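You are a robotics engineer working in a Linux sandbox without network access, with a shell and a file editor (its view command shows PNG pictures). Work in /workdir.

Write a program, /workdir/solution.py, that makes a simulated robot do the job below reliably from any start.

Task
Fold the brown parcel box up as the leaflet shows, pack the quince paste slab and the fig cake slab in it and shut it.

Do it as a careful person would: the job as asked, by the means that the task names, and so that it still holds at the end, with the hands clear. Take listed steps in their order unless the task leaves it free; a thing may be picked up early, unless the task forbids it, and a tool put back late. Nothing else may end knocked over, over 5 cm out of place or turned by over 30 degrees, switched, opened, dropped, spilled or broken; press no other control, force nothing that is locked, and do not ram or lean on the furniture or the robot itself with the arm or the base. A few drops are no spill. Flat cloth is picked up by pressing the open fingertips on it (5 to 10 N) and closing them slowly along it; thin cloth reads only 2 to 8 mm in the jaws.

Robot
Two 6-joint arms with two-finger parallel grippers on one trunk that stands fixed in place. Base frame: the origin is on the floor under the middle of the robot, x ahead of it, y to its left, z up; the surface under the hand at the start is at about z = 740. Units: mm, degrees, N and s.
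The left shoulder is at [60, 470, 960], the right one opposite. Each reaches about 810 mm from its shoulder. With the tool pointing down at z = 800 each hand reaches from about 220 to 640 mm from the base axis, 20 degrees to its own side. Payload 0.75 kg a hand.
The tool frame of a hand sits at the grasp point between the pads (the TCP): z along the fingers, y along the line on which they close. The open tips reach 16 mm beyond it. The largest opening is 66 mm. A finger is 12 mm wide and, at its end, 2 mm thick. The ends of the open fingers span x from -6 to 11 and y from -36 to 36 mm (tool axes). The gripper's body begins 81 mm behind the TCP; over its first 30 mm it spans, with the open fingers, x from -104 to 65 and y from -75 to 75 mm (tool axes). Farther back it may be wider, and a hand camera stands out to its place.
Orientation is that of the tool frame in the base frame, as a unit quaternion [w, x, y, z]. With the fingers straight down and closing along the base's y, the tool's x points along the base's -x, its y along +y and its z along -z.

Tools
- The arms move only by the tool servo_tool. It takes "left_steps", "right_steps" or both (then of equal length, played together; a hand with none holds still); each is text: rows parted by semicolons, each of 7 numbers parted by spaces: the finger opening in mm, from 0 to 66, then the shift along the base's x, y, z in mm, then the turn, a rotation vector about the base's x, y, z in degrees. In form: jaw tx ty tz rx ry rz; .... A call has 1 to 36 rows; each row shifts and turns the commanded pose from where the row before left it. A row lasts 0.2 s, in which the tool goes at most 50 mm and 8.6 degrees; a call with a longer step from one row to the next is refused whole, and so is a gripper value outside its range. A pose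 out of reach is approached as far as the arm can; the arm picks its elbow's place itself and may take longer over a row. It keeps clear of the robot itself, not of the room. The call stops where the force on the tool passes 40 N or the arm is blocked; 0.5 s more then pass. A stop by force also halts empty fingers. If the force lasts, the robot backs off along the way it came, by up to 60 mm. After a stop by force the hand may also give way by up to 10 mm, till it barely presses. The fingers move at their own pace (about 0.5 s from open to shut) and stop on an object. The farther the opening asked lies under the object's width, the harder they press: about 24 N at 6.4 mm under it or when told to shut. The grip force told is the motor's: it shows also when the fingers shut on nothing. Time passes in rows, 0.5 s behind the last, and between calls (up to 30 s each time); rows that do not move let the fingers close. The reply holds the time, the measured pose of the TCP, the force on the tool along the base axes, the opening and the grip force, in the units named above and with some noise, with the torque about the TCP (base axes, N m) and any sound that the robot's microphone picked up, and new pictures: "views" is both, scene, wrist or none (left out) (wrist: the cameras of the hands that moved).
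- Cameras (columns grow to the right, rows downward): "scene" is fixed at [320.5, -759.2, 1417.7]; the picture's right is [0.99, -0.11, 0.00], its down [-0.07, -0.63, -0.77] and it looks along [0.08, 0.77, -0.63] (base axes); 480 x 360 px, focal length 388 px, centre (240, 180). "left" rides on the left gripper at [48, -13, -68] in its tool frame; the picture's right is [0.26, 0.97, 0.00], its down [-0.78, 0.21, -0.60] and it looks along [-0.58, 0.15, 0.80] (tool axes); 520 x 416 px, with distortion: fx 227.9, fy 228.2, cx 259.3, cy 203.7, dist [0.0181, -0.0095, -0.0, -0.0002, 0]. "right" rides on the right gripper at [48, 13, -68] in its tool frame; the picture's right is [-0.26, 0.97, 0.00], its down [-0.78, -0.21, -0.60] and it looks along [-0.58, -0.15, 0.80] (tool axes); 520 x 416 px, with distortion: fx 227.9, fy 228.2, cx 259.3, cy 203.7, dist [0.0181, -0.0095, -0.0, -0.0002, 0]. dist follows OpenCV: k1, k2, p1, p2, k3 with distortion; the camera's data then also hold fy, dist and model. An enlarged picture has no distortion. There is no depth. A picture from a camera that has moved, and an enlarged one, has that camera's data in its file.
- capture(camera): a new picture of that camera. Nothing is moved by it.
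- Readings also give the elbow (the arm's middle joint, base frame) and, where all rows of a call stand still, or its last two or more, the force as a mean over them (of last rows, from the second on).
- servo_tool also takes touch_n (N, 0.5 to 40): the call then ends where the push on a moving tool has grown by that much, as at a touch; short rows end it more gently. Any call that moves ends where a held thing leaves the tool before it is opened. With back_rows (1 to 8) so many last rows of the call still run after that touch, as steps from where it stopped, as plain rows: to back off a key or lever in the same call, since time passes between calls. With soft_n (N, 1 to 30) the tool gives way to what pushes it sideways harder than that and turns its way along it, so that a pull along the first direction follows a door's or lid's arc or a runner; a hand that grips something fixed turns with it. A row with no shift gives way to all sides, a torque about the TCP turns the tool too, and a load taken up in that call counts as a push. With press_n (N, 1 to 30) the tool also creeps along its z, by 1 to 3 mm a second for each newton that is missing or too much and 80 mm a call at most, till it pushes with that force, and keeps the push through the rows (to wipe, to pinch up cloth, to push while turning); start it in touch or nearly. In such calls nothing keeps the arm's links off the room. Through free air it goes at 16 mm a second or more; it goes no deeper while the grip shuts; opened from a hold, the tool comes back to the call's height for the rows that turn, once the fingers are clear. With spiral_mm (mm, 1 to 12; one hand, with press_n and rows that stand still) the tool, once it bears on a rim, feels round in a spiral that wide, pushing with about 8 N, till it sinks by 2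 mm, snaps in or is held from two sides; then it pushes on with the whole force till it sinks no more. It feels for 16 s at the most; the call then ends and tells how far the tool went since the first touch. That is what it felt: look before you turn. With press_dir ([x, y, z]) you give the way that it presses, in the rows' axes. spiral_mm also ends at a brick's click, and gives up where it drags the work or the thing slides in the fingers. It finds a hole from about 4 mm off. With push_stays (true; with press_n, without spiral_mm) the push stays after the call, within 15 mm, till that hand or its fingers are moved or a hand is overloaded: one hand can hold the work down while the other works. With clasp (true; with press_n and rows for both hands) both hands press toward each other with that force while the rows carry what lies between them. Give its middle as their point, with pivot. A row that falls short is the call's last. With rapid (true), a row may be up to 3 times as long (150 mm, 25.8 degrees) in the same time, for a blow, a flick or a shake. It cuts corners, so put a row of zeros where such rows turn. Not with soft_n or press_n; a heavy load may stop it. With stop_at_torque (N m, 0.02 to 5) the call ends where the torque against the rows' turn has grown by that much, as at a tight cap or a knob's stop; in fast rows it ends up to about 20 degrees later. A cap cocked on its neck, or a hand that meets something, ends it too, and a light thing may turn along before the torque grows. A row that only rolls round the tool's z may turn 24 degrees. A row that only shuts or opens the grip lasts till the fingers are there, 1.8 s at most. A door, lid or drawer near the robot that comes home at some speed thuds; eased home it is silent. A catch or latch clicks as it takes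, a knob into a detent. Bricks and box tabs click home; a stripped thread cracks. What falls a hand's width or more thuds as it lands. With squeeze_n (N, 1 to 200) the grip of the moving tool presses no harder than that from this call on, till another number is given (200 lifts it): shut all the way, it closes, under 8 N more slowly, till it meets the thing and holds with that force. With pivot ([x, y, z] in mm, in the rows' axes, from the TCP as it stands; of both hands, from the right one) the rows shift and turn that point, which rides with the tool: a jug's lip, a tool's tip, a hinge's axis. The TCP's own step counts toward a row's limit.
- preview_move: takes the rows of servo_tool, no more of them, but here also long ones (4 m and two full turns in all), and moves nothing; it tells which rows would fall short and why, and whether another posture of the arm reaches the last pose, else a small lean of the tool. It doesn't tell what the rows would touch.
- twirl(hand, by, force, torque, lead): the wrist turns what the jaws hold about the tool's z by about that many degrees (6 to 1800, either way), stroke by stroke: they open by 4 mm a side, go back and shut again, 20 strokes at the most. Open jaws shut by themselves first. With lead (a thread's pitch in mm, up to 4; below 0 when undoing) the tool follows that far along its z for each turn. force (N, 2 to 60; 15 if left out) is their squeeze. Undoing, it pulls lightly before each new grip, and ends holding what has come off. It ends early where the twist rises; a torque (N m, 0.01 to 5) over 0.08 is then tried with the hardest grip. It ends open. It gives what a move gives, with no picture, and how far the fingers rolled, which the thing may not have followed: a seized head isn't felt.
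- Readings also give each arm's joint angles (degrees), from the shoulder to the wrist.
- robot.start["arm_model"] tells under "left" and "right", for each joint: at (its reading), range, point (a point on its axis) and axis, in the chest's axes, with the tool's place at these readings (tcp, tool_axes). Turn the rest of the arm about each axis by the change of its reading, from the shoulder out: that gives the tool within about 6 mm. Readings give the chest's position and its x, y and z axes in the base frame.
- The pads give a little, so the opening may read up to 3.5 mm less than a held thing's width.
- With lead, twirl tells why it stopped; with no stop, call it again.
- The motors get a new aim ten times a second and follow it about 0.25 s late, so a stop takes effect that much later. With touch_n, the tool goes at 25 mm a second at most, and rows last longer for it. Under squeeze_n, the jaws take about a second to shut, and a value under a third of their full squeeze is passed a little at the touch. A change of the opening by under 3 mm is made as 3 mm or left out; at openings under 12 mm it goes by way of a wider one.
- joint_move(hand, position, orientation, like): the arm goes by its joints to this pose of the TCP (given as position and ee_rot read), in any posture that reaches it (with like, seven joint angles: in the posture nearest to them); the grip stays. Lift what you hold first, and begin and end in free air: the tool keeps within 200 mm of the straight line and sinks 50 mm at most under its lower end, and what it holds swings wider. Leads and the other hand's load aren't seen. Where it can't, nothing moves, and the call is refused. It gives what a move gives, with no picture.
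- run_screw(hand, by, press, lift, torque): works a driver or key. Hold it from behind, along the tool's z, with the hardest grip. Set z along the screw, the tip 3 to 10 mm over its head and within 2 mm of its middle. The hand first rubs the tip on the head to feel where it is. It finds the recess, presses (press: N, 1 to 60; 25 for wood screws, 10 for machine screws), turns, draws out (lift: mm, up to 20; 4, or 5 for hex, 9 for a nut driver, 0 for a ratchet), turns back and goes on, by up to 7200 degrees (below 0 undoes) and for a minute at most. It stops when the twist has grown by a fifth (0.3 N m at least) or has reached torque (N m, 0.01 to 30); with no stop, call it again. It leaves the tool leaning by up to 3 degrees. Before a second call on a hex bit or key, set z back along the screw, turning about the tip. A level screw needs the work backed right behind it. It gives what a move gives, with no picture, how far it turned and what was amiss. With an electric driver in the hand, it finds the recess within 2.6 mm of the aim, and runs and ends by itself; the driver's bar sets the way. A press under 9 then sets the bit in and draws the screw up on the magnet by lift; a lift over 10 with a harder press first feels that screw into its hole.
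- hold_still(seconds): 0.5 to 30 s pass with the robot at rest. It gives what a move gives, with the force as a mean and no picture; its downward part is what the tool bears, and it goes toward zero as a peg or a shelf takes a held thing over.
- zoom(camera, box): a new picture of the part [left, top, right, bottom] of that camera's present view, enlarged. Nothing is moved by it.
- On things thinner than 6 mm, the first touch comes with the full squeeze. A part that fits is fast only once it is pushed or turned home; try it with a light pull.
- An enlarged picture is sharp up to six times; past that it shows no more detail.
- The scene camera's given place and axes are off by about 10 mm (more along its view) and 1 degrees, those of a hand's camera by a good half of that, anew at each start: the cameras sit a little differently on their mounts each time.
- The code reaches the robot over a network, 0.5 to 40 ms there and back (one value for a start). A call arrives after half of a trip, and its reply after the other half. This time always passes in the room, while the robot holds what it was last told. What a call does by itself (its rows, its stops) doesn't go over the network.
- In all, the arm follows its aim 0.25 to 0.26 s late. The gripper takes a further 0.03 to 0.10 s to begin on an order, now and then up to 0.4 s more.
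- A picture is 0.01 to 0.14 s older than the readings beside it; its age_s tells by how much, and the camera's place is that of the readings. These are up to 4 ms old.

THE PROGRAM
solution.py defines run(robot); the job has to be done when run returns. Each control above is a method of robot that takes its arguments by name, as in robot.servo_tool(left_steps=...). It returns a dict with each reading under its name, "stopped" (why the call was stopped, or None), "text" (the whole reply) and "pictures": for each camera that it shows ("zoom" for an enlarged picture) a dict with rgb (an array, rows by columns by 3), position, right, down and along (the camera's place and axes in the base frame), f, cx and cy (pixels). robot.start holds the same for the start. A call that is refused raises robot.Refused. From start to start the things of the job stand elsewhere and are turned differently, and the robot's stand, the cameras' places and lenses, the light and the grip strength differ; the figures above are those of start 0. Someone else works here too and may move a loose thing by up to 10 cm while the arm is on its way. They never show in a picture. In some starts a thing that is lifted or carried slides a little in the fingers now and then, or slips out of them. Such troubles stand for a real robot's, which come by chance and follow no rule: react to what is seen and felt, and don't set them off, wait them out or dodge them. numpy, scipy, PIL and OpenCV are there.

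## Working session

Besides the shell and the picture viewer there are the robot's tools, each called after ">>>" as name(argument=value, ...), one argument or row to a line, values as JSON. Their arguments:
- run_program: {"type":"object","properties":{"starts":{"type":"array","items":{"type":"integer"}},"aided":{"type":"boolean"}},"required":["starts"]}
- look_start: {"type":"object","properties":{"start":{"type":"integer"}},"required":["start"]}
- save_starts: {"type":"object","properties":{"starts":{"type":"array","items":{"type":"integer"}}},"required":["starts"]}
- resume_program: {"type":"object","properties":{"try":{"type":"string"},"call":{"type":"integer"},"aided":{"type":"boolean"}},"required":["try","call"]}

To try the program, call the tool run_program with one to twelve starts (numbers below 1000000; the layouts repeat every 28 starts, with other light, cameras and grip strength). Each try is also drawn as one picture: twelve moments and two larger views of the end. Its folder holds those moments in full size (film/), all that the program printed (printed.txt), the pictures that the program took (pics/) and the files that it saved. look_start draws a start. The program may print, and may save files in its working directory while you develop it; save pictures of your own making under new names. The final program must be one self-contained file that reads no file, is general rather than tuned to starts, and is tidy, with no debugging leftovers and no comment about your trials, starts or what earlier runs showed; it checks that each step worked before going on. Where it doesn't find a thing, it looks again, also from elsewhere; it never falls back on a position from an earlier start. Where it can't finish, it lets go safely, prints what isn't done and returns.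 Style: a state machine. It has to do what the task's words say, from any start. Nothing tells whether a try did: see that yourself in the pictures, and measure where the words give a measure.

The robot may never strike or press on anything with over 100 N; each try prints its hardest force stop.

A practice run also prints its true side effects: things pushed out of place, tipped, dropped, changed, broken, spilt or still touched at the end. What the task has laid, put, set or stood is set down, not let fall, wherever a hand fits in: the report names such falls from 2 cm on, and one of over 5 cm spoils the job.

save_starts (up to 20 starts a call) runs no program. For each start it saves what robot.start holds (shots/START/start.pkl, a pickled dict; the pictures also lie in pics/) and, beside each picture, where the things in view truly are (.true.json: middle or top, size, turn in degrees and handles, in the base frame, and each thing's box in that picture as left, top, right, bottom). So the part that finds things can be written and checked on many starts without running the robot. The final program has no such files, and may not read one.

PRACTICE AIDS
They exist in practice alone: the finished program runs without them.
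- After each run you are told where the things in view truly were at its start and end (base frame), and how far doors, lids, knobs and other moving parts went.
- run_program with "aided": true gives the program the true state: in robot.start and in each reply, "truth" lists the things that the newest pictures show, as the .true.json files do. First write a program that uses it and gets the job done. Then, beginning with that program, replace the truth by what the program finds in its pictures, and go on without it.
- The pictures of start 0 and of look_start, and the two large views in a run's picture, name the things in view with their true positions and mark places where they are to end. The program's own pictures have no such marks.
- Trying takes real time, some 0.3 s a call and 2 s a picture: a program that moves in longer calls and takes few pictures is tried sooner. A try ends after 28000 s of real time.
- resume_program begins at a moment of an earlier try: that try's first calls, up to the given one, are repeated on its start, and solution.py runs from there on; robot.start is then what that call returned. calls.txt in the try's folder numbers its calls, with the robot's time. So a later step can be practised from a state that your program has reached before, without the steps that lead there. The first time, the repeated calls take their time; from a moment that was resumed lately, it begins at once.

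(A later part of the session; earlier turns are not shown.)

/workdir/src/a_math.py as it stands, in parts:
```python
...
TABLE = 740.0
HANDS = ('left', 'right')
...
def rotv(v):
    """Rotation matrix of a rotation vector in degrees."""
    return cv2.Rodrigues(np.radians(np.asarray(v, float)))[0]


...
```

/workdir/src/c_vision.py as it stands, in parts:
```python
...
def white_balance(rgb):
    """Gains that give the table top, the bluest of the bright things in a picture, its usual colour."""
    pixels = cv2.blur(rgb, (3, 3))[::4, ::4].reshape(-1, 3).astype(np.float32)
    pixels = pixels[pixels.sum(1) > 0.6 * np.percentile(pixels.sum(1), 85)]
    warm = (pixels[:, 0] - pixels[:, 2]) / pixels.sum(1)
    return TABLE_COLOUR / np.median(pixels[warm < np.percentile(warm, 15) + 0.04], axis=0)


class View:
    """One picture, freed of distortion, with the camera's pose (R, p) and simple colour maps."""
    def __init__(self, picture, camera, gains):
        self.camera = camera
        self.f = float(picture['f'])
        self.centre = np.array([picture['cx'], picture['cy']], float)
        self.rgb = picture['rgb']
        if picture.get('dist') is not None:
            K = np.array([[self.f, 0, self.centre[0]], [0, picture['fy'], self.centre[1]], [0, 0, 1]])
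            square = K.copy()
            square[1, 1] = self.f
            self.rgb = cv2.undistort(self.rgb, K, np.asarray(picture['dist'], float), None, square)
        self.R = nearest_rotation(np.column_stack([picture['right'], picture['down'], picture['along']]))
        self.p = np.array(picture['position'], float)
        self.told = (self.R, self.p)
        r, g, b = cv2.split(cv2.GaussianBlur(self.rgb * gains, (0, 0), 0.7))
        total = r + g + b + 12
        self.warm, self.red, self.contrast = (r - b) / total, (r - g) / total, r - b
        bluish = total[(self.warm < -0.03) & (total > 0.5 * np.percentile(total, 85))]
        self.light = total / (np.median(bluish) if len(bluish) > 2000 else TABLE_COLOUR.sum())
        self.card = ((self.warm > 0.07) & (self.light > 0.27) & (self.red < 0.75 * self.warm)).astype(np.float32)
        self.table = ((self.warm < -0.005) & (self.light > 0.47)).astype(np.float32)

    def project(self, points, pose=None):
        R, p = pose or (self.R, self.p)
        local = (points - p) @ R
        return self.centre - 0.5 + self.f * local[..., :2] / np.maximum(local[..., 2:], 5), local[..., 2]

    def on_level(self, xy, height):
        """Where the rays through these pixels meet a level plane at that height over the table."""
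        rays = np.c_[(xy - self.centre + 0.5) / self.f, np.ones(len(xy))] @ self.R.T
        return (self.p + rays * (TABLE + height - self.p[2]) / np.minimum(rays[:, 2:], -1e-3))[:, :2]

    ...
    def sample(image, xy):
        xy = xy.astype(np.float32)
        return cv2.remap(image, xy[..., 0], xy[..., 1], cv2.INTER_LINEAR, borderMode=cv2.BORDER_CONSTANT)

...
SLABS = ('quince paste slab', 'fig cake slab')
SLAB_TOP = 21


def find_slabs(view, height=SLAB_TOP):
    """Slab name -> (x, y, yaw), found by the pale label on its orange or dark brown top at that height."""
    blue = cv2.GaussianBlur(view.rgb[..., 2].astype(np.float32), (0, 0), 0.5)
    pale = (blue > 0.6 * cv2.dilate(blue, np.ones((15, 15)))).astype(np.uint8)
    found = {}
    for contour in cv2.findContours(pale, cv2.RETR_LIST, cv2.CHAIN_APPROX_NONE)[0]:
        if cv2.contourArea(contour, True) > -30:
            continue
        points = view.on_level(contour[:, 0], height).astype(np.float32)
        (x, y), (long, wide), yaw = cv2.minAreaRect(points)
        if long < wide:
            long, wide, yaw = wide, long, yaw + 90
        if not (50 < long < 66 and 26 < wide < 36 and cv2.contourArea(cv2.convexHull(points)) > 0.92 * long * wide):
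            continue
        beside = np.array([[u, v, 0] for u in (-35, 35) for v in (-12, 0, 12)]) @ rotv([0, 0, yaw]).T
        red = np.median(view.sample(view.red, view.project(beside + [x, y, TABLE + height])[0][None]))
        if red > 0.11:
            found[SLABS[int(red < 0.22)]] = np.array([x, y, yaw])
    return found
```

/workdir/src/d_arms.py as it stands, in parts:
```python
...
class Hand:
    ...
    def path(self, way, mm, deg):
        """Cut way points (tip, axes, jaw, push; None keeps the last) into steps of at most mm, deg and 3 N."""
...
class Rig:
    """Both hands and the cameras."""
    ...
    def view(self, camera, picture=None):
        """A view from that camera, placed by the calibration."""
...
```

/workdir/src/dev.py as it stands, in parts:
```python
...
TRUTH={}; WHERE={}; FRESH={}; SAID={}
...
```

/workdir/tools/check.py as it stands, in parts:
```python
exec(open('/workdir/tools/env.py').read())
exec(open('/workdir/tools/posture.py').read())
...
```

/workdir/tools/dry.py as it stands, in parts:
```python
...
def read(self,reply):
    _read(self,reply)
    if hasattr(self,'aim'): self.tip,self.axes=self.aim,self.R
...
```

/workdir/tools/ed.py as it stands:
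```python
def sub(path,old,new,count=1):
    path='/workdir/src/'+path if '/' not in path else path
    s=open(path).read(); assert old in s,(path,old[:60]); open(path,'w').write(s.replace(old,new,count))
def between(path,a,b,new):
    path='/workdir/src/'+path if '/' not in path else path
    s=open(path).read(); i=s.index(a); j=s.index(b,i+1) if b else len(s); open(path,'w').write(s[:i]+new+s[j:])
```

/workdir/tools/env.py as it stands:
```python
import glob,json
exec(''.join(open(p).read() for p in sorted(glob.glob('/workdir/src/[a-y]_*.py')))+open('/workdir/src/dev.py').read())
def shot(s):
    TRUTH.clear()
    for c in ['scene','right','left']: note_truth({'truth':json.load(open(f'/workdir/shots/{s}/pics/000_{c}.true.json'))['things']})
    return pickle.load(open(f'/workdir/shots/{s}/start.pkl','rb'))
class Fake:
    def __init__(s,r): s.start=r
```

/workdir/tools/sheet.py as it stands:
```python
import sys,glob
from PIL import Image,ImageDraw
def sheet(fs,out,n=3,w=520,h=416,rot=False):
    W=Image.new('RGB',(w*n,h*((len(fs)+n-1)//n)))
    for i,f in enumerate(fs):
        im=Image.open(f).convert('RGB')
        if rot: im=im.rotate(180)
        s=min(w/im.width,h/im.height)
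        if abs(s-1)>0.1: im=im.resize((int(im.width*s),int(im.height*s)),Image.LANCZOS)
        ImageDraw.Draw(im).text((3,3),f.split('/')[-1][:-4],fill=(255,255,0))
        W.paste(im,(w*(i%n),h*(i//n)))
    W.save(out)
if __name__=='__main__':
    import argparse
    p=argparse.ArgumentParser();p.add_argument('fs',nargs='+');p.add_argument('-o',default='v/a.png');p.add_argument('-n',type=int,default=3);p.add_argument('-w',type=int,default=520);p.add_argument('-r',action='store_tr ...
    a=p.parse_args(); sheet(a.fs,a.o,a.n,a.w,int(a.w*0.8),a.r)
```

```bash
cd /workdir; cut -c1-190 runs/095_start0/log.txt | grep -v 'look#.* yaw=[-0-9./]* *$'; echo; head -12 runs/095_start1/log.txt | cut -c1-250
```

```text
== #0 t=0 box found 1
calibrated 17 0.29 [ 1.   0.4 -0.4 -2.5 -0.8 -0.8 -8.6  1.   9.9  0.   0.2  0. ] [-0.6  0.2 -0.4  0.6  0.6 -3.  -1.1  5.4 -2.6  0.1 -0.1 -0.2] [-9.5 -6.7 12.6 -0.8  0.4 -1. ]
calibrated 17 0.32 [ 1.   0.4 -0.4 -2.5 -0.8 -0.8 -8.6  1.1 10.   0.   0.2  0. ] [-0.6  0.2 -0.4  0.7  0.6 -3.  -1.1  5.4 -2.6  0.1 -0.1 -0.2] [-9.3 -6.6 13.5 -0.8  0.5 -1. ]
== #16 t=26 quince paste slab out of the way 1
   slab {'quince paste slab': array([466.1, 294.6,  73.8])} [463.0, 295.0, 750.0] -106.0
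#22 gripped [ 2.2 -1.9  1.6] [-5.  2.  2.] [6. 7. 1.] 49.8 T[331,38,741 y1 t0] 
   MOVED quince paste slab [463. 295. 764.] -> [418. 411. 772.] -106.0 0
#27 down [-0.2 -0.7 -0.4] [-6.  2.  5.] [5. 7. 2.] 49.8 T[331,38,741 y1 t0] 
   set [419.8 411.1  73.8] [416.0, 411.0, 750.0] -106.0
== #33 t=48 fig cake slab out of the way 1
   slab {'fig cake slab': array([ 377.8, -336.5,   65.8])} [377.0, -335.0, 750.0] -114.0
#39 gripped [-0.2 -0.4 -2.1] [-0. -1.  4.] [-4.  5. -3.] 43.8 T[331,38,741 y1 t0] 
   MOVED fig cake slab [ 377. -335.  750.] -> [ 377. -334.  766.] -113.0 0
   MOVED fig cake slab [ 377. -334.  766.] -> [ 421. -406.  767.] -114.0 0
#44 down [-3.  -1.1 -0.1] [-1. -0.  8.] [-5.  5. -3.] 44.0 T[331,38,741 y1 t0] 
   set [ 417.5 -409.5   66.3] [417.0, -408.0, 750.0] -113.0
== #50 t=68 left back ear in 1
   MOVED box [331.  38. 741.] -> [287.   3. 741.] -90.0 0
   down [-0.2  1.4 -0.7]
#65 scooped [-0.3 -1.5  2.2] [-3.  8.  3.] [-1. -8. 22.] 65.9 T[287,3,742 y0 t0] lbe=55
#70 peak [-0.6  4.2 -2.4] [-9. 12. 12.] [ 0. -2. 21.] 21.6 T[287,3,742 y0 t0] lbe=172
  look#76 580 x=290.2/288.0 y=2.3/2.0 yaw=-0.3/0.0 lbe=90.9/90.3 
== #76 t=115 right back ear in 1
   down [ 0.8 -1.1 -0.3]
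#84 scooped [ 0.7 -1.3 -0.7] [ -2. -10.   5.] [ 0. 10. 22.] 65.9 T[288,1,742 y0 t0] rbe=51
#89 peak [ 0.2 -1.8 -2.7] [ -8. -10.   9.] [-1.  3. 23.] 21.4 T[288,1,742 y0 t0] rbe=172
  look#95 630 x=290.9/288.0 y=1.4/2.0 yaw=-0.3/0.0 rbe=93.8/90.2~4 
== #95 t=149 back wall creased 1
#100 pinched [-0.2  0.7  1. ] [ 4. -2.  5.] [-2. -2.  3.] 2.0 T[288,1,742 y0 t0] rbe=90
#101 pinched [-0.3 -0.8 -2.7] [-2. -2.  3.] [ 4. -2.  5.] 2.0 T[288,1,742 y0 t0] 
#103 raised [-2.5  2.9  1.5] [ 1. -4.  1.] [1. 4. 5.] 2.2 T[288,3,742 y0 t0] back=68 lbe=87
  look#109 490 x=291.5/289.0 y=2.3/2.0 yaw=-0.2/0.0 back=26.9/26.7 lbe=89.6/89.2 
== #109 t=168 back wall creased 2
#114 pinched [-1.1  0.5 -1.3] [-3.  3.  3.] [ 1. -1.  4.] 2.0 T[289,2,742 y0 t0] 
#115 pinched [-0.5  0.5  0.7] [ 1. -1.  4.] [-3.  3.  3.] 2.0 T[289,2,742 y0 t0] 
#117 raised [-0.6  2.7  0.3] [ 0. -4.  6.] [1. 2. 7.] 2.1 T[288,3,741 y1 t0] back=92 lbe=86 rbe=88
  look#123 497 x=291.2/289.0 y=3.3/3.0 yaw=-0.0/0.0 back=39.6/39.4 lbe=89.1/88.8 rbe=90.9/89.5 
== #123 t=188 front wall creased 1
   MOVED box [289.   3. 742.] -> [372.   1. 741.] -89.0 0
  look#130 492 x=374.9/372.0 y=0.5/1.0 yaw=0.4/1.0 back=35.9/36.0 
   down [-3.2 -0.9  0.3]
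#138 scooped [13.1  1.7  3.7] [-8.  0.  0.] [12. -0. 26.] 65.9 T[373,1,741 y1 t0] front=61
#143 peak [ 6.8  0.8 -2.2] [-4.  2.  2.] [ 3. -2. 25.] 32.8 T[373,1,741 y1 t0] front=84
  look#149 509 x=374.8/372.0 y=-0.9/0.0 yaw=0.5/1.0 front=40.9/40.1 
== #149 t=239 front wall up 1
#156 peak [-3.7  2.8 -0.1] [-11.  12.  17.] [ 2.  2. 27.] 23.2 T[373,1,741 y1 t0] front=144 lfe=-19 rfe=-19
  look#162 510 x=375.7/373.0 y=-0.6/0.0 yaw=0.5/1.0 front=73.1/73.2 lfe:-7 rfe:-7
== #162 t=268 front ears in 1
#167 pinched [ 2.1 -2.   1. ] [-0.  2.  2.] [-3. -5.  4.] 2.0 T[375,-1,742 y1 t0] lfe=-1 rfe=0
#168 pinched [1.2 2.  0.2] [-3. -5.  4.] [-0.  2.  2.] 2.0 T[375,-1,742 y1 t0] 
#170 twisted [ 1.   0.5 -0.5] [-4.  8.  4.] [-2. -4.  1.] 2.0 T[373,1,742 y1 t0] front=75 lfe=130
#173 twisted [ 1.3  1.2 -1.1] [-3. -9.  3.] [ 3. -3. -3.] 2.0 T[375,3,742 y1 t0] lfe=62 rfe=130
#179 crimped [ 2.7  2.7 -2. ] [-1.  8.  6.] [ 3.  3. -2.] 6.4 T[375,1,741 y1 t0] lfe=172 rfe=62
#184 crimped [ 2.5 -4.2 -4.1] [-3. -9.  3.] [-1.  6.  5.] 6.2 T[372,-1,741 y1 t0] rfe=172
  look#189 583 x=371.1/368.0 y=-0.6/0.0 yaw=-0.0/0.0 front=70.3/70.1 lfe=90.2/103.2~2 rfe=90.0/89.4~2 
== #189 t=321 left side locked 1
#194 pinched [-0.1  1.5  2.1] [-4. -8.  2.] [-6.  5. -2.] 2.0 T[368,2,743 y1 t1] front=86 lfe=103
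   MOVED box [368.   2. 743.] -> [345.  -1. 742.] -90.0 0
  look#198 316 x=347.7/345.0 y=-1.5/-1.0 yaw=-0.0/0.0 front=71.0/85.2~2 lfe=90.3/103.1~2 
#203 under [ 1.7  2.5 -1.2] [-4.  8.  3.] [ 1. -2. -3.] 65.9 T[347,-2,754 y0 t12] front=75 lfe=103
#206 peak [ 1.  -1.8 -5.7] [-5.  5.  1.] [ 0. -2. 14.] 29.8 T[344,-2,742 y0 t0] front=84 li=6 lo=87 lt=7
  look#210 418 x=347.7/344.0 y=-2.9/-2.0 yaw=-0.4/0.0 lo=41.4/40.4 lfe=90.2/103.1~2 
#215 pinched [-0.4  0.4  1.1] [-1.  2.  5.] [-1. -4. 14.] 2.0 T[344,-2,741 y0 t0] lfe=103 li=1 lt=1
  look#221 434 x=344.6/342.0 y=-1.4/-1.0 yaw=-0.5/0.0 front=74.0/73.6 back=78.5/78.6 lfe=90.3/103.1~2 
  look#225 430 x=344.5/342.0 y=-1.0/-1.0 yaw=-0.3/0.0 back=85.3/85.4 lfe=90.4/103.0~2 
  look#231 405 x=340.8/338.0 y=-1.0/0.0 yaw=-1.0/-1.0 front=85.6/85.7 lfe=90.3/103.0~2 
#234 upright [ 1.   0.5 -1.6] [-4.  4.  2.] [-5. -1. 24.] 63.6 T[339,-4,742 y-1 t0] lfe=103 li=4 lo=86 lt=4 rbe=99 rfe=96
#236 broken [ 1.4  2.5 -1.9] [-2.  5.  4.] [-5. -1. 24.] 54.6 T[339,-4,741 y-1 t0] li=11 lo=90 lt=68
#238 down [0. 0. 0.] [-3.  2.  7.] [-5.  1. 24.] 28.6 T[339,-4,741 y-1 t0] lfe=90 li=63 lt=98
#240 pinch [-0.1 -0.6  1. ] [ 3. -8. -2.] [-6. -0. 26.] 8.7 T[339,-4,741 y-1 t0] li=108 lt=72
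#242 tilt 0 [-0.1  0.6 -0.3] [-3.  3. 22.] [-4.  0. 23.] 8.4 T[339,-4,741 y-1 t0] li=103 lt=77
NOTE#243  ['heard=click, click']
#244 tilt 6 [-0.1 -4.5 -0.5] [ 1. -5. 17.] [-5. -0. 22.] 9.0 T[339,-4,741 y-1 t0] li=99 lt=81
  look#250 641 x=341.7/339.0 y=-8.0/-8.0 yaw=-2.6/-2.0 rfe=89.8/89.3~2 rbe=89.6/90.4~2 
== #250 t=432 right side locked 1
#255 pinched [ 0.9 -1.6  0.9] [-1.  3.  2.] [6. 6. 1.] 8.8 T[340,-11,742 y-2 t0] 
   MOVED box [340.  -2. 741.] -> [340.   2. 758.] -90.0 9
#264 under [-0.8  1.2 -1.8] [-3. -4.  4.] [ 4. -5. -4.] 65.8 T[340,3,757 y0 t9] ro=-3
   MOVED box [340.   3. 757.] -> [342.   0. 741.] -90.0 0
#267 peak [-0.6  1.8 -6.4] [-4. -5.  2.] [-2.  6. 11.] 29.8 T[342,0,741 y0 t0] ri=6 ro=86 rt=7
  look#271 395 x=344.9/342.0 y=0.2/0.0 yaw=-0.5/0.0 ro=40.8 
#274 upright [ 1.9  2.5 -3.2] [-3. -5.  2.] [-3.  6. 13.] 64.0 T[343,2,741 y1 t0] ri=4 ro=88 rt=5
#276 broken [ 2.3 -0.  -3.5] [-4. -9.  5.] [-2.  7. 12.] 54.9 T[343,2,741 y1 t0] ri=12 ro=90 rt=69
NOTE#277 stopped in row 11 (right hand): the held thing left the tool; the commanded pose is now th []
#280 down [0. 0. 0.] [-4. -7.  6.] [ 1. -1.  2.] 26.7 T[343,2,741 y0 t0] ri=67 rt=95
#282 pinch [-0.2  0.2  0.8] [5. 6. 1.] [ 1. -2.  1.] 9.7 T[343,2,741 y0 t0] ri=110 rt=70
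#284 tilt 0 [-0.  -0.9 -0.5] [-2. -4. 20.] [ 1. -3.  1.] 8.4 T[343,2,742 y0 t0] ri=104 rt=76
NOTE#285  ['heard=click, click']
#286 tilt 6 [-0.3  3.7 -0.7] [-1.  1. 17.] [ 1. -2.  1.] 9.0 T[343,2,741 y0 t0] ri=99 rt=81
== #292 t=502 quince paste slab packed 1
   MOVED quince paste slab [416. 411. 750.] -> [450. 369. 750.] -106.0 0
   slab {'quince paste slab': array([452.9, 369.2,  73.3])} [450.0, 369.0, 750.0] -106.0
   slab {'quince paste slab': array([453.8, 368.9,  73.3])} [450.0, 369.0, 750.0] -106.0
#300 gripped [ 2.2 -0.6 -0.4] [-5.  2.  2.] [5. 6. 2.] 49.8 T[343,2,741 y0 t0] 
   MOVED quince paste slab [452. 368. 751.] -> [348.  38. 825.] -180.0 1
#302 over [0. 0. 0.] [-4.  8.  0.] [6. 6. 1.] 49.8 T[343,2,741 y0 t0] 
   MOVED quince paste slab [348.  38. 826.] -> [345.  39. 758.] 180.0 1
#305 down [ 1.4 -1.4  1.5] [-5.  7.  4.] [6. 6. 1.] 49.8 T[343,2,741 y0 t0] 
   set [349.1  33.6 179.2] [346.0, 34.0, 753.0] 180.0
== #311 t=531 fig cake slab packed 1
   slab {'fig cake slab': array([ 416.8, -409.9,   66.4])} [417.0, -408.0, 750.0] -113.0
#317 gripped [ 4.4 -0.9  0. ] [-2.  1.  4.] [ 5. -6.  1.] 43.8 T[343,2,741 y0 t0] 
   MOVED fig cake slab [ 421. -409.  750.] -> [350. -36. 826.] 0.0 2
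#319 over [0. 0. 0.] [-5. -7.  0.] [ 6. -5.  2.] 43.8 T[343,1,741 y0 t0] 
   MOVED fig cake slab [350. -36. 826.] -> [345. -38. 762.] 1.0 1
#322 down [ 1.6  1.7 -0.4] [-5. -9.  4.] [ 5. -6.  1.] 44.0 T[344,1,741 y1 t0] 
   set None [348.0, -32.0, 753.0] 1.0
== #328 t=560 fig cake slab out of the way 2
   MOVED box [344.   1. 741.] -> [336.  29. 742.] -89.0 0
   MOVED quince paste slab [347.  34. 753.] -> [338.  62. 753.] -179.0 0
   MOVED fig cake slab [348. -32. 753.] -> [340.  -4. 753.] 2.0 0
   slab {} [340.0, -4.0, 753.0] 2.0
HITCH the fig cake slab is not to be seen
  look#349 534 x=337.6/335.0 y=29.7/30.0 yaw=1.2/1.0 flap:-10
== #349 t=578 fig cake slab out of the way 3
   MOVED box [335.  30. 741.] -> [327.  74. 742.] -88.0 0
   MOVED quince paste slab [338.  63. 753.] -> [327. 104. 753.] -177.0 0
   MOVED fig cake slab [340.  -4. 753.] -> [331.  38. 753.] 4.0 0
   slab {} [331.0, 38.0, 753.0] 4.0
HITCH the fig cake slab is not to be seen
  look#370 559 x=329.7/327.0 y=73.8/74.0 yaw=1.6/2.0 flap:-22
  look#374 612 x=329.9/327.0 y=74.2/74.0 yaw=1.4/2.0 flap:-22
== #374 t=600 fig cake slab out of the way 4
   MOVED box [327.  74. 741.] -> [320.  24. 742.] -87.0 0
   MOVED quince paste slab [327. 104. 753.] -> [315.  56. 754.] -173.0 0
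   MOVED fig cake slab [331.  38. 753.] -> [323. -10. 753.] 5.0 0
   slab {'fig cake slab': array([319.1,  55.8,   7.1])} [323.0, -10.0, 753.0] 5.0
   MOVED box [320.  24. 742.] -> [343.  35. 741.] -90.0 0
   MOVED quince paste slab [315.  56. 754.] -> [335.  66. 753.] -175.0 0
   MOVED fig cake slab [323. -10. 753.] -> [340.  -1. 753.] 3.0 0
   slab {'quince paste slab': array([340.6,  65.4,   4.5])} [340.0, -1.0, 753.0] 3.0
HITCH the fig cake slab is not to be seen
  look#397 524 x=345.5/343.0 y=40.1/40.0 yaw=-0.2/0.0 back=95.1/90.9 flap:-60 lid:16
== #397 t=620 fig cake slab out of the way 5
   MOVED box [343.  40. 741.] -> [377.  11. 741.] -90.0 0
   MOVED quince paste slab [334.  71. 753.] -> [369.  43. 753.] -178.0 0
   MOVED fig cake slab [340.   4. 753.] -> [374. -25. 753.] 3.0 0
   slab {'quince paste slab': array([374.6,  42.8,   1.9]), 'fig cake slab': array([378.4, -26.3,   3.1])} [374.0, -25.0, 753.0] 3.0
   MOVED box [377.  11. 741.] -> [417. -18. 741.] -89.0 0
   MOVED quince paste slab [369.  43. 753.] -> [408.  14. 753.] -177.0 0
   MOVED fig cake slab [374. -25. 753.] -> [414. -53. 753.] 4.0 0
   slab {'quince paste slab': array([414.2,  14.2,   2.5]), 'fig cake slab': array([418.6, -54.9,   3.9])} [414.0, -53.0, 753.0] 4.0
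REACH left [398.5 -41.5 792.2] 11.2 [55. 70.  4.  3. 98. 61.]
   slab {'quince paste slab': array([412.5,  14.2,   2.7]), 'fig cake slab': array([417.5, -54.4,   3.7])} [414.0, -53.0, 753.0] 4.0
REACH left [414.5 -44.6 840.7] 4.9 [54. 70.  5.  3. 96. 60.]
REACH left [416.1 -54.4 862.3] 1.0 [55. 67. 12.  2. 91. 60.]
REACH left [417.5 -54.4 748. ] 81.5 [54. 70.  2.  3. 95. 60.]
#407 gripped [  3.1  -3.5 139.9] [  7. -11.   5.] [5. 6. 1.] 0.0 T[417,-18,741 y1 t0] back=90 flap=-68 lt=83 lid=19 ri=96 rt=83
HITCH the fig cake slab is not in the fingers
REACH left [417.5 -54.4 782.6] 76.5 [54. 70.  2.  3. 98. 60.]
NOTE#408  ['left hand out of reach, approached as far as the arm can=row 7 (row 7: the arm is stretched; short by 10.0 mm and 0.0 degrees)']
  look#411 635 x=419.8/417.0 y=-18.4/-18.0 yaw=0.8/1.0 back=99.3/90.1 lt=80.6/83.3~2 rt=80.9/83.4~2 flap:-68 lid:19
REACH left [387.3  -7.  990. ] 12.5 [ 54.  52.  17.   3. 107.  60.]
NOTE#412  ['left hand out of reach, approached as far as the arm can=row 1 (row 1: the arm is stretched; short by 12.0 mm and 0.0 degrees)']
  look#415 671 x=420.1/417.0 y=-18.6/-18.0 yaw=0.9/1.0 back=99.6/90.1 flap:-68 lid:19
== #415 t=649 fig cake slab out of the way 6
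NOTE#416  ['the right forearm leant on something, up to 13 N=']
   slab {'fig cake slab': array([422.8, -52.3,   5.9])} [421.0, -51.0, 753.0] 6.0
   MOVED box [422. -17. 741.] -> [463.   0. 741.] -83.0 0
   MOVED quince paste slab [413.  16. 753.] -> [469.  33. 753.] -172.0 0
   MOVED fig cake slab [421. -51. 753.] -> [472. -34. 753.] 8.0 0
NOTE#418  ['the right forearm leant on something, up to 11 N=']
#421 gripped [ 4.6  9.1 14.7] [-8. -2. 25.] [ 1. -2. -2.] 57.7 T[468,2,741 y7 t0] back=83 flap=-140 front=83 li=96 lt=83 lid=65 ri=96 rt=84
HITCH the fig cake slab is not in the fingers
SINGULAR left [383.8  34.4 990. ] 0.0 [52. 39. 42.  3. 97. 55.]
REACH right [425.9 -44.1 990. ] 8.4 [ 50.  48.  25.  -1. 105.  46.]
NOTE#423 stopped in row 1 (left hand): the arm was blocked (hand on the other arm); the commanded p ['left hand out of reach, approached as far as the arm can=row 1 (row 1: the arm would mee

== #0 t=0 box found 1
calibrated 17 0.37 [-1.1 -0.2 -0.   2.8  0.5 -1.8 -1.6  0.2  4.3  0.3  0.4  0.1] [-1.9 -0.4  0.6  4.1 -0.5 -2.2  0.9 -3.6 -4.2  0.  -0.8 -0.1] [  1.7 -11.7 -15.4  -0.3   0.5   0.3]
calibrated 17 0.32 [-1.1 -0.2  0.   2.8  0.5 -1.8 -1.7  0.2  4.4  0.3  0.4  0.1] [-1.9 -0.5  0.6  4.1 -0.5 -2.2  1.  -3.6 -4.   0.  -0.8 -0.1] [  1.7 -11.7 -15.8  -0.3   0.5   0.3]
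  look#16 582 x=334.5/334.0 y=-54.1/-54.0 yaw=3.3/3.0 
== #16 t=25 quince paste slab out of the way 1
   slab {} [351.0, 340.0, 750.0] 29.0
HITCH the quince paste slab is not where it was
  look#31 567 x=334.6/334.0 y=-54.0/-54.0 yaw=3.3/3.0 
== #31 t=44 quince paste slab out of the way 2
   slab {} [351.0, 340.0, 750.0] 29.0
HITCH the quince paste slab is not where it was
  look#46 574 x=334.6/334.0 y=-54.0/-54.0 yaw=3.3/3.0 
```

```bash
cd /workdir && ls -la --time-style=full-iso runs/095_start0/log.txt runs/095_start1/log.txt runs/095_start0/o016.jpg runs/095_start1/o016.jpg | cut -c30-; ls runs/095_start0/pics | grep png | tr '\n' ' '; echo; ls runs/095_start1/pics | grep png | tr '\n' ' '; du -sh runs/095_start0; df -h /workdir | tail -1
```

```text
69 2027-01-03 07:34:49.235540044 +0000 runs/095_start0/log.txt
98 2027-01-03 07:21:21.455576320 +0000 runs/095_start0/o016.jpg
52 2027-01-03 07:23:41.527570030 +0000 runs/095_start1/log.txt
65 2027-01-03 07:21:20.892758783 +0000 runs/095_start1/o016.jpg
000_left.png 000_right.png 000_scene.png 001_left.png 002_right.png 003_scene.png 004_left.png 004_right.png 005_left.png 005_right.png 006_left.png 006_right.png 008_left.png 008_right.png 009_left.png 009_right.png 011_left.png 011_right.png 012_left.png 012_right.png 014_left.png 014_right.png 015_zoom.png 018_left.png 019_right.png 020_zoom.png 022_left.png 027_left.png 033_left.png 035_left.png 038_left.png 039_right.png 040_zoom.png 042_right.png 047_right.png 053_right.png 056_right.png 058_left.png 059_right.png 060_zoom.png 067_left.png 068_right.png 070_zoom.png 080_left.png 087_left.png 092_left.png 093_right.png 094_zoom.png 104_right.png 110_right.png 115_left.png 116_right.png 117_zoom.png 123_left.png 124_right.png 126_left.png 131_left.png 132_right.png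 133_zoom.png 139_left.png 140_right.png 142_left.png 147_left.png 148_right.png 149_zoom.png 155_left.png 156_right.png 157_zoom.png 167_left.png 172_left.png 177_left.png 178_right.png 179_zoom.png 187_left.png 192_left.png 193_right.png 194_zoom.png 200_left.png 201_right.png 203_left.png 206_right.png 213_left.png 219_right.png 222_left.png 223_right.png 224_zoom.png 230_right.png 233_left.png 234_zoom.png 239_left.png 243_left.png 246_left.png 247_zoom.png 252_left.png 258_right.png 259_zoom.png 262_right.png 263_zoom.png 269_left.png 270_zoom.png 273_left.png 276_left.png 278_left.png 280_left.png 282_left.png 284_left.png 288_left.png 289_right.png 290_zoom.png 296_left.png 299_right.png 300_zoom.png 305_right.png 308_right.png 312_right.png 313_zoom.png 316_right.png 318_right.png 322_right.png 324_right.png 326_right.png 329_right.png 333_left.png 334_right.png 335_zoom.png 337_left.png 339_left.png 343_left.png 346_left.png 349_left.png 351_left.png 353_left.png 354_right.png 355_zoom.png 357_right.png 361_right.png 364_right.png 367_right.png 369_right.png 371_left.png 372_right.png 373_zoom.png 375_right.png 377_left.png 378_right.png 380_left.png 381_right.png 383_left.png 384_right.png 386_left.png 387_right.png 389_left.png 390_right.png 393_left.png 394_right.png 395_zoom.png 397_right.png 399_left.png 400_right.png 402_left.png 403_right.png 405_left.png 406_right.png 408_left.png 409_right.png 411_left.png 412_right.png 414_left.png 415_right.png 416_zoom.png 418_left.png 419_right.png 420_zoom.png 422_left.png 424_left.png 426_left.png 427_right.png 430_left.png 431_right.png 433_left.png 434_right.png 436_left.png 437_right.png 439_left.png 440_right.png 442_left.png 443_right.png 444_zoom.png 446_left.png 448_left.png 450_left.png 455_left.png 457_left.png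 458_right.png 459_zoom.png 461_left.png 462_right.png 463_zoom.png 465_right.png 469_right.png 
000_left.png 000_right.png 000_scene.png 001_left.png 002_right.png 003_scene.png 004_left.png 004_right.png 005_left.png 005_right.png 006_left.png 006_right.png 008_left.png 008_right.png 009_left.png 009_right.png 011_left.png 011_right.png 012_left.png 012_right.png 014_left.png 014_right.png 015_zoom.png 018_left.png 019_right.png 020_zoom.png 023_left.png 026_left.png 027_right.png 029_left.png 030_right.png 032_left.png 033_right.png 036_left.png 037_right.png 038_zoom.png 041_left.png 044_left.png 045_right.png 047_left.png 048_right.png 050_left.png 051_right.png 054_left.png 055_right.png 056_zoom.png 059_left.png 062_left.png 063_right.png 065_left.png 066_right.png 068_left.png 069_right.png 072_left.png 073_right.png 074_zoom.png 077_left.png 080_left.png 081_right.png 083_left.png 084_right.png 086_left.png 087_right.png 090_left.png 091_right.png 092_zoom.png 095_left.png 098_left.png 099_right.png 101_left.png 102_right.png 104_left.png 105_right.png 108_left.png 109_right.png 110_zoom.png 112_left.png 115_left.png 116_right.png 118_left.png 119_right.png 121_left.png 122_right.png 125_left.png 126_right.png 127_zoom.png 129_left.png 132_left.png 133_right.png 135_left.png 136_right.png 138_left.png 139_right.png 141_left.png 142_right.png 143_zoom.png 146_left.png 148_left.png 149_right.png 151_left.png 152_right.png 155_left.png 156_right.png 158_left.png 159_right.png 160_zoom.png 70M	runs/095_start0
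/dev/vda        252G  2.0G   80G   3% /
```

```bash
cd /workdir && python3 tools/sheet.py runs/095_start0/pics/{369_right,372_right,422_left,397_right}.png runs/095_start1/pics/{023_left,018_left}.png -w 430; cat runs/095_start0/pics/369_right.json | head -c 600; ls runs/095_start0/pics | grep -c true
```

```text
{"position": [370.4, -42.8, 934.1], "right": [-0.2894, -0.9551, -0.0628], "down": [-0.8776, 0.2386, 0.4156], "along": [-0.382, 0.1754, -0.9074], "f": 227.9, "cx": 259.3, "cy": 203.7, "fy": 228.2, "dist": [0.0181, -0.0095, -0.0, -0.0002, 0], "model": "radial", "age_s": 0.096}0
```

View /workdir/v/a.png

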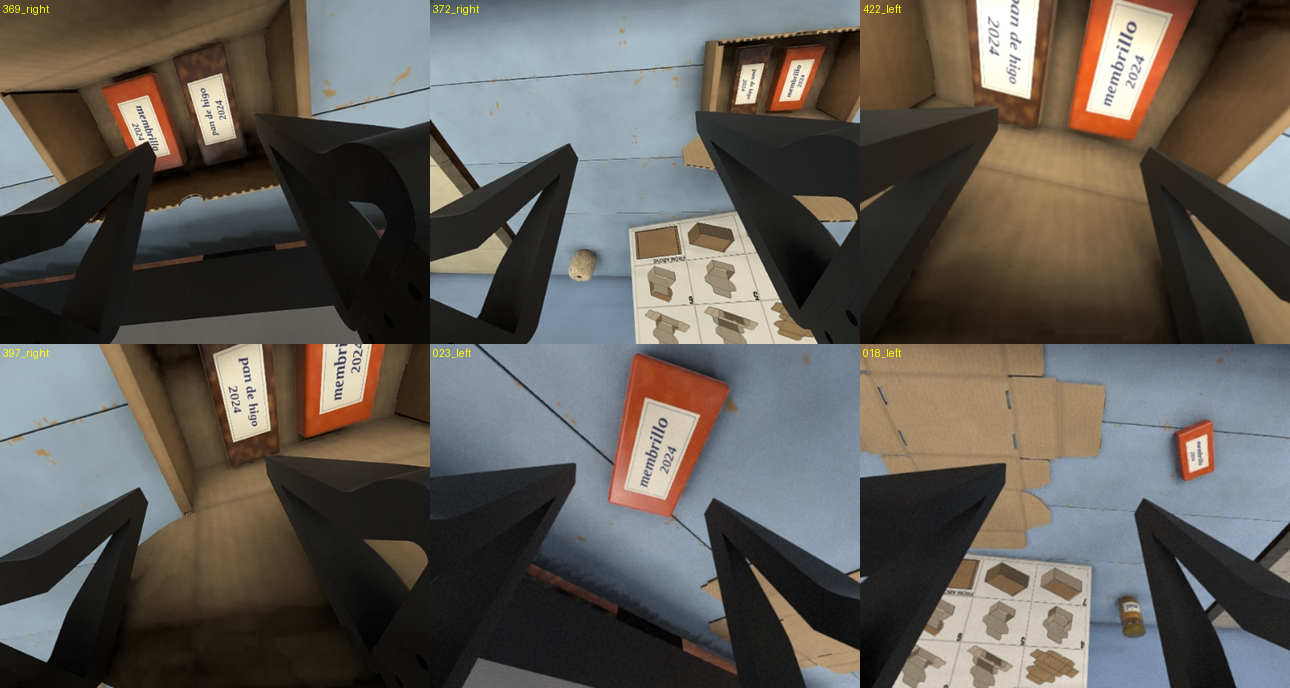

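```bash
cd /workdir && python3 - <<'E'
exec(open('tools/ed.py').read())
between('c_vision.py','def find_slabs',None,'''def find_slabs(view):
    """Slab name -> (x, y, yaw), found by the pale label on its orange or dark brown top."""
    found = {}
    red, _, blue = cv2.split(view.colour)
    brightest = cv2.dilate(blue, np.ones((31, 31)))
    for share in (0.8, 0.5, 0.7, 0.6):
        for contour in cv2.findContours((blue > share * brightest).astype(np.uint8), cv2.RETR_LIST, cv2.CHAIN_APPROX_NONE)[0]:
            if cv2.contourArea(contour, True) > -30:
                continue
            points = view.on_level(contour[:, 0], SLAB_TOP).astype(np.float32)
            (x, y), (long, wide), yaw = cv2.minAreaRect(points)
            if long < wide:
                long, wide, yaw = wide, long, yaw + 90
            if not (51 < long < 65 and 26 < wide < 37 and cv2.contourArea(cv2.convexHull(points)) > 0.9 * long * wide):
                continue
            on, beside = (view.project(marks @ rotv([0, 0, yaw]).T + [x, y, TABLE + SLAB_TOP])[0][None]
                          for marks in (0.68 * ROUND_LABEL, ROUND_LABEL))
            reds, blues = (view.sample(image, beside) / np.median(view.sample(image, on)) for image in (red, blue))
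            if reds.min() > 0 and np.median(blues) < 0.5 and np.median(reds - blues) > 0.03:
                found[SLABS[int(np.median(reds - blues) < 0.38)]] = np.array([x, y, yaw])
                STATS.append((np.median(blues), np.median(reds - blues), long, wide, x, y))  # DEV
    return found


''')
sub('c_vision.py','SLAB_TOP = 21\n','SLAB_TOP = 21\nROUND_LABEL = np.array([(s * u, t * v, 0) for u, v in ((36, 4), (36, 14), (20, 19), (7, 19)) for s in (1, -1) for t in (1, -1)])\nSTATS = []  # DEV\n')
sub('c_vision.py','''        r, g, b = cv2.split(cv2.GaussianBlur(self.rgb * gains, (0, 0), 0.7))
''','''        self.colour = cv2.GaussianBlur(self.rgb * gains, (0, 0), 0.7)
        r, g, b = cv2.split(self.colour)
''')
open('tools/env.py','a').write('''def pic(path):
    d=json.load(open(path[:-4]+'.json')); d['rgb']=cv2.imread(path)[...,::-1].copy(); return d
def log(*a): print(*a)
''')
E
cat > /tmp/t4.py <<'E'
exec(open('/workdir/tools/env.py').read())
import time
for run in ('095_start0','095_start1'):
    G={c:white_balance(pic(f'runs/{run}/pics/000_{c}.png')['rgb']) for c in HANDS}; out=[]
    for f in sorted(glob.glob(f'runs/{run}/pics/*t.png'))[:200 if run[-1]=='0' else 40]:
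        c=f.split('_')[-1][:-4]; t=time.time(); s=find_slabs(View(pic(f),c,G[c])); out.append(f.split('/')[-1][:5]+':'+''.join(k[0] for k in s))
    print(' '.join(o for o in out if o[-1]!=':'),time.time()-t)
for s in range(28):
    r=shot(s); rig=Rig(Fake(r))
    for c in HANDS:
        for k,p in find_slabs(rig.view(c,r['pictures'][c])).items():
            e=np.hypot(*(p[:2]-TRUTH[k]['centre'][:2])); print(f'{s}{k[0]}{e:.0f}',end=' ')
S=np.array(STATS); print(); print(np.histogram(S[:,1],np.arange(0,.9,.05))[0],np.percentile(S[:,0],[0,50,100])*100,np.percentile(S[:,2:4],[0,10,50,90,100],axis=0).T,S[:,4].max())
E
python3 /tmp/t4.py
```

```text
000_l:q 000_r:f 001_l:q 002_r:f 004_l:q 004_r:f 005_r:q 009_r:q 012_l:q 014_l:q 014_r:f 018_l:q 019_r:f 022_l:q 035_l:q 038_l:q 039_r:f 042_r:f 047_r:f 053_r:f 056_r:f 058_l:q 059_r:f 155_l:q 156_r:f 177_l:q 178_r:f 192_l:q 193_r:f 222_l:q 223_r:f 233_l:q 246_l:q 258_r:f 262_r:f 269_l:q 288_l:q 289_r:f 299_r:f 312_r:f 333_l:q 334_r:f 337_l:q 339_l:q 351_l:q 353_l:q 354_r:fq 357_r:f 361_r:f 369_r:qf 371_l:qf 372_r:fq 393_l:qf 394_r:fq 414_l:qf 415_r:fq 418_l:qf 419_r:fq 424_l:q 442_l:qf 443_r:fq 446_l:fq 448_l:qf 450_l:fq 455_l:qf 457_l:qf 461_l:qf 465_r:f 469_r:f 0.05242657661437988
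000_l:q 001_l:q 004_l:q 004_r:f 009_l:f 011_r:f 012_r:f 014_l:q 018_l:q 019_r:f 023_l:q 027_r:f 030_r:f 032_l:q 036_l:q 037_r:f 041_l:q 045_r:f 048_r:f 050_l:q 054_l:q 055_r:f 0.05238842964172363
0q19 0f9    MOVED box [331.  38. 741.] -> [334. -54. 741.] -87.0 0
   MOVED quince paste slab [463. 295. 750.] -> [351. 340. 750.] 29.0 0
   MOVED fig cake slab [ 377. -335.  750.] -> [ 490. -339.  750.] -94.0 0
1q26    MOVED box [334. -54. 741.] -> [335.  85. 741.] -80.0 0
   MOVED quince paste slab [351. 340. 750.] -> [418. 397. 750.] -151.0 0
   MOVED fig cake slab [ 490. -339.  750.] -> [ 507. -219.  750.] -39.0 0
2q13 2f17    MOVED box [335.  85. 741.] -> [338.  -7. 741.] -56.0 0
   MOVED quince paste slab [418. 397. 750.] -> [312. 343. 750.] 80.0 0
   MOVED fig cake slab [ 507. -219.  750.] -> [ 529. -360.  750.] -68.0 0
3q5    MOVED box [338.  -7. 741.] -> [288.  38. 741.] -74.0 0
   MOVED quince paste slab [312. 343. 750.] -> [460. 358. 750.] -72.0 0
   MOVED fig cake slab [ 529. -360.  750.] -> [ 436. -198.  750.] -145.0 0
4q19 4f41    MOVED box [288.  38. 741.] -> [361. -56. 741.] -80.0 0
   MOVED quince paste slab [460. 358. 750.] -> [363. 244. 750.] 140.0 0
   MOVED fig cake slab [ 436. -198.  750.] -> [ 427. -387.  750.] 132.0 0
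5q14 5f21    MOVED box [361. -56. 741.] -> [361.  84. 741.] -63.0 0
   MOVED quince paste slab [363. 244. 750.] -> [330. 416. 750.] 62.0 0
   MOVED fig cake slab [ 427. -387.  750.] -> [ 541. -249.  750.] -46.0 0
6q6 6f32    MOVED box [361.  84. 741.] -> [337. -35. 741.] -89.0 0
   MOVED quince paste slab [330. 416. 750.] -> [382. 311. 750.] 140.0 0
   MOVED fig cake slab [ 541. -249.  750.] -> [ 461. -475.  750.] -163.0 0
7q41 7f21    MOVED box [337. -35. 741.] -> [ 342. -113.  741.] -110.0 0
   MOVED quince paste slab [382. 311. 750.] -> [324. 272. 750.] -46.0 0
   MOVED fig cake slab [ 461. -475.  750.] -> [ 534. -354.  750.] -57.0 0
8q20 8f27    MOVED box [ 342. -113.  741.] -> [317. -82. 741.] -59.0 0
   MOVED quince paste slab [324. 272. 750.] -> [500. 290. 750.] 91.0 0
   MOVED fig cake slab [ 534. -354.  750.] -> [ 474. -324.  750.] 59.0 0
   MOVED box [317. -82. 741.] -> [305. -57. 741.] -114.0 0
   MOVED quince paste slab [500. 290. 750.] -> [380. 377. 750.] -146.0 0
   MOVED fig cake slab [ 474. -324.  750.] -> [ 490. -332.  750.] -150.0 0
10q34    MOVED box [305. -57. 741.] -> [333. -14. 741.] -62.0 0
   MOVED quince paste slab [380. 377. 750.] -> [578. 254. 750.] 175.0 0
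   MOVED fig cake slab [ 490. -332.  750.] -> [ 482. -347.  750.] -5.0 0
11q18 11f20    MOVED box [333. -14. 741.] -> [345. -56. 741.] -87.0 0
   MOVED quince paste slab [578. 254. 750.] -> [302. 257. 750.] -84.0 0
   MOVED fig cake slab [ 482. -347.  750.] -> [ 535. -302.  750.] -32.0 0
12f39    MOVED box [345. -56. 741.] -> [275. -82. 741.] -109.0 0
   MOVED quince paste slab [302. 257. 750.] -> [425. 229. 750.] 79.0 0
   MOVED fig cake slab [ 535. -302.  750.] -> [ 348. -394.  750.] -91.0 0
13f20    MOVED box [275. -82. 741.] -> [333.  41. 741.] -126.0 0
   MOVED quince paste slab [425. 229. 750.] -> [299. 424. 750.] 17.0 0
   MOVED fig cake slab [ 348. -394.  750.] -> [ 493. -353.  750.] -94.0 0
14q14    MOVED box [333.  41. 741.] -> [339.   7. 741.] -101.0 0
   MOVED quince paste slab [299. 424. 750.] -> [324. 304. 750.] 50.0 0
   MOVED fig cake slab [ 493. -353.  750.] -> [ 468. -222.  750.] 16.0 0
15f9    MOVED box [339.   7. 741.] -> [330. -39. 741.] -84.0 0
   MOVED quince paste slab [324. 304. 750.] -> [471. 234. 750.] -178.0 0
   MOVED fig cake slab [ 468. -222.  750.] -> [ 477. -388.  750.] 106.0 0
16q12 16f23    MOVED box [330. -39. 741.] -> [328. -99. 741.] -92.0 0
   MOVED quince paste slab [471. 234. 750.] -> [508. 125. 750.] 95.0 0
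   MOVED fig cake slab [ 477. -388.  750.] -> [ 335. -465.  750.] 47.0 0
17q30 17f12    MOVED box [328. -99. 741.] -> [334. -70. 741.] -63.0 0
   MOVED quince paste slab [508. 125. 750.] -> [349. 229. 750.] -75.0 0
   MOVED fig cake slab [ 335. -465.  750.] -> [ 430. -378.  750.] -148.0 0
18q18 18f17    MOVED box [334. -70. 741.] -> [333. -16. 741.] -112.0 0
   MOVED quince paste slab [349. 229. 750.] -> [436. 269. 750.] 130.0 0
   MOVED fig cake slab [ 430. -378.  750.] -> [ 301. -351.  750.] 148.0 0
19q10 19f36    MOVED box [333. -16. 741.] -> [338.  68. 741.] -102.0 0
   MOVED quince paste slab [436. 269. 750.] -> [504. 344. 750.] 91.0 0
   MOVED fig cake slab [ 301. -351.  750.] -> [ 535. -172.  750.] -44.0 0
20q10 20f30    MOVED box [338.  68. 741.] -> [345. -21. 741.] -92.0 0
   MOVED quince paste slab [504. 344. 750.] -> [481. 213. 750.] 102.0 0
   MOVED fig cake slab [ 535. -172.  750.] -> [ 481. -336.  750.] 73.0 0
21q12 21f19    MOVED box [345. -21. 741.] -> [347.  38. 741.] -72.0 0
   MOVED quince paste slab [481. 213. 750.] -> [588. 320. 750.] 74.0 0
   MOVED fig cake slab [ 481. -336.  750.] -> [ 371. -408.  750.] -11.0 0
22q24 22f16    MOVED box [347.  38. 741.] -> [309.  26. 741.] -67.0 0
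   MOVED quince paste slab [588. 320. 750.] -> [472. 377. 750.] 162.0 0
   MOVED fig cake slab [ 371. -408.  750.] -> [ 312. -262.  750.] 79.0 0
23f26    MOVED box [309.  26. 741.] -> [321.   7. 741.] -102.0 0
   MOVED quince paste slab [472. 377. 750.] -> [347. 306. 750.] -134.0 0
   MOVED fig cake slab [ 312. -262.  750.] -> [ 452. -274.  750.] -135.0 0
24f25    MOVED box [321.   7. 741.] -> [336. -10. 741.] -120.0 0
   MOVED quince paste slab [347. 306. 750.] -> [440. 335. 750.] 20.0 0
   MOVED fig cake slab [ 452. -274.  750.] -> [ 566. -344.  750.] 138.0 0
   MOVED box [336. -10. 741.] -> [320.  -4. 741.] -118.0 0
   MOVED quince paste slab [440. 335. 750.] -> [451. 351. 750.] 135.0 0
   MOVED fig cake slab [ 566. -344.  750.] -> [ 587. -351.  750.] -100.0 0
   MOVED box [320.  -4. 741.] -> [ 293. -139.  741.] -99.0 0
   MOVED quince paste slab [451. 351. 750.] -> [508. 264. 750.] 53.0 0
   MOVED fig cake slab [ 587. -351.  750.] -> [ 395. -464.  750.] 92.0 0
27f3 
[  0   8  50 201  17   4   0   0   6  14  38 138  68   4   0   0   0] [11.2 24.4 44.7] [[51.  53.3 56.2 60.9 63.9]
 [26.2 28.3 30.6 33.2 35.5]] 574.38818359375
```

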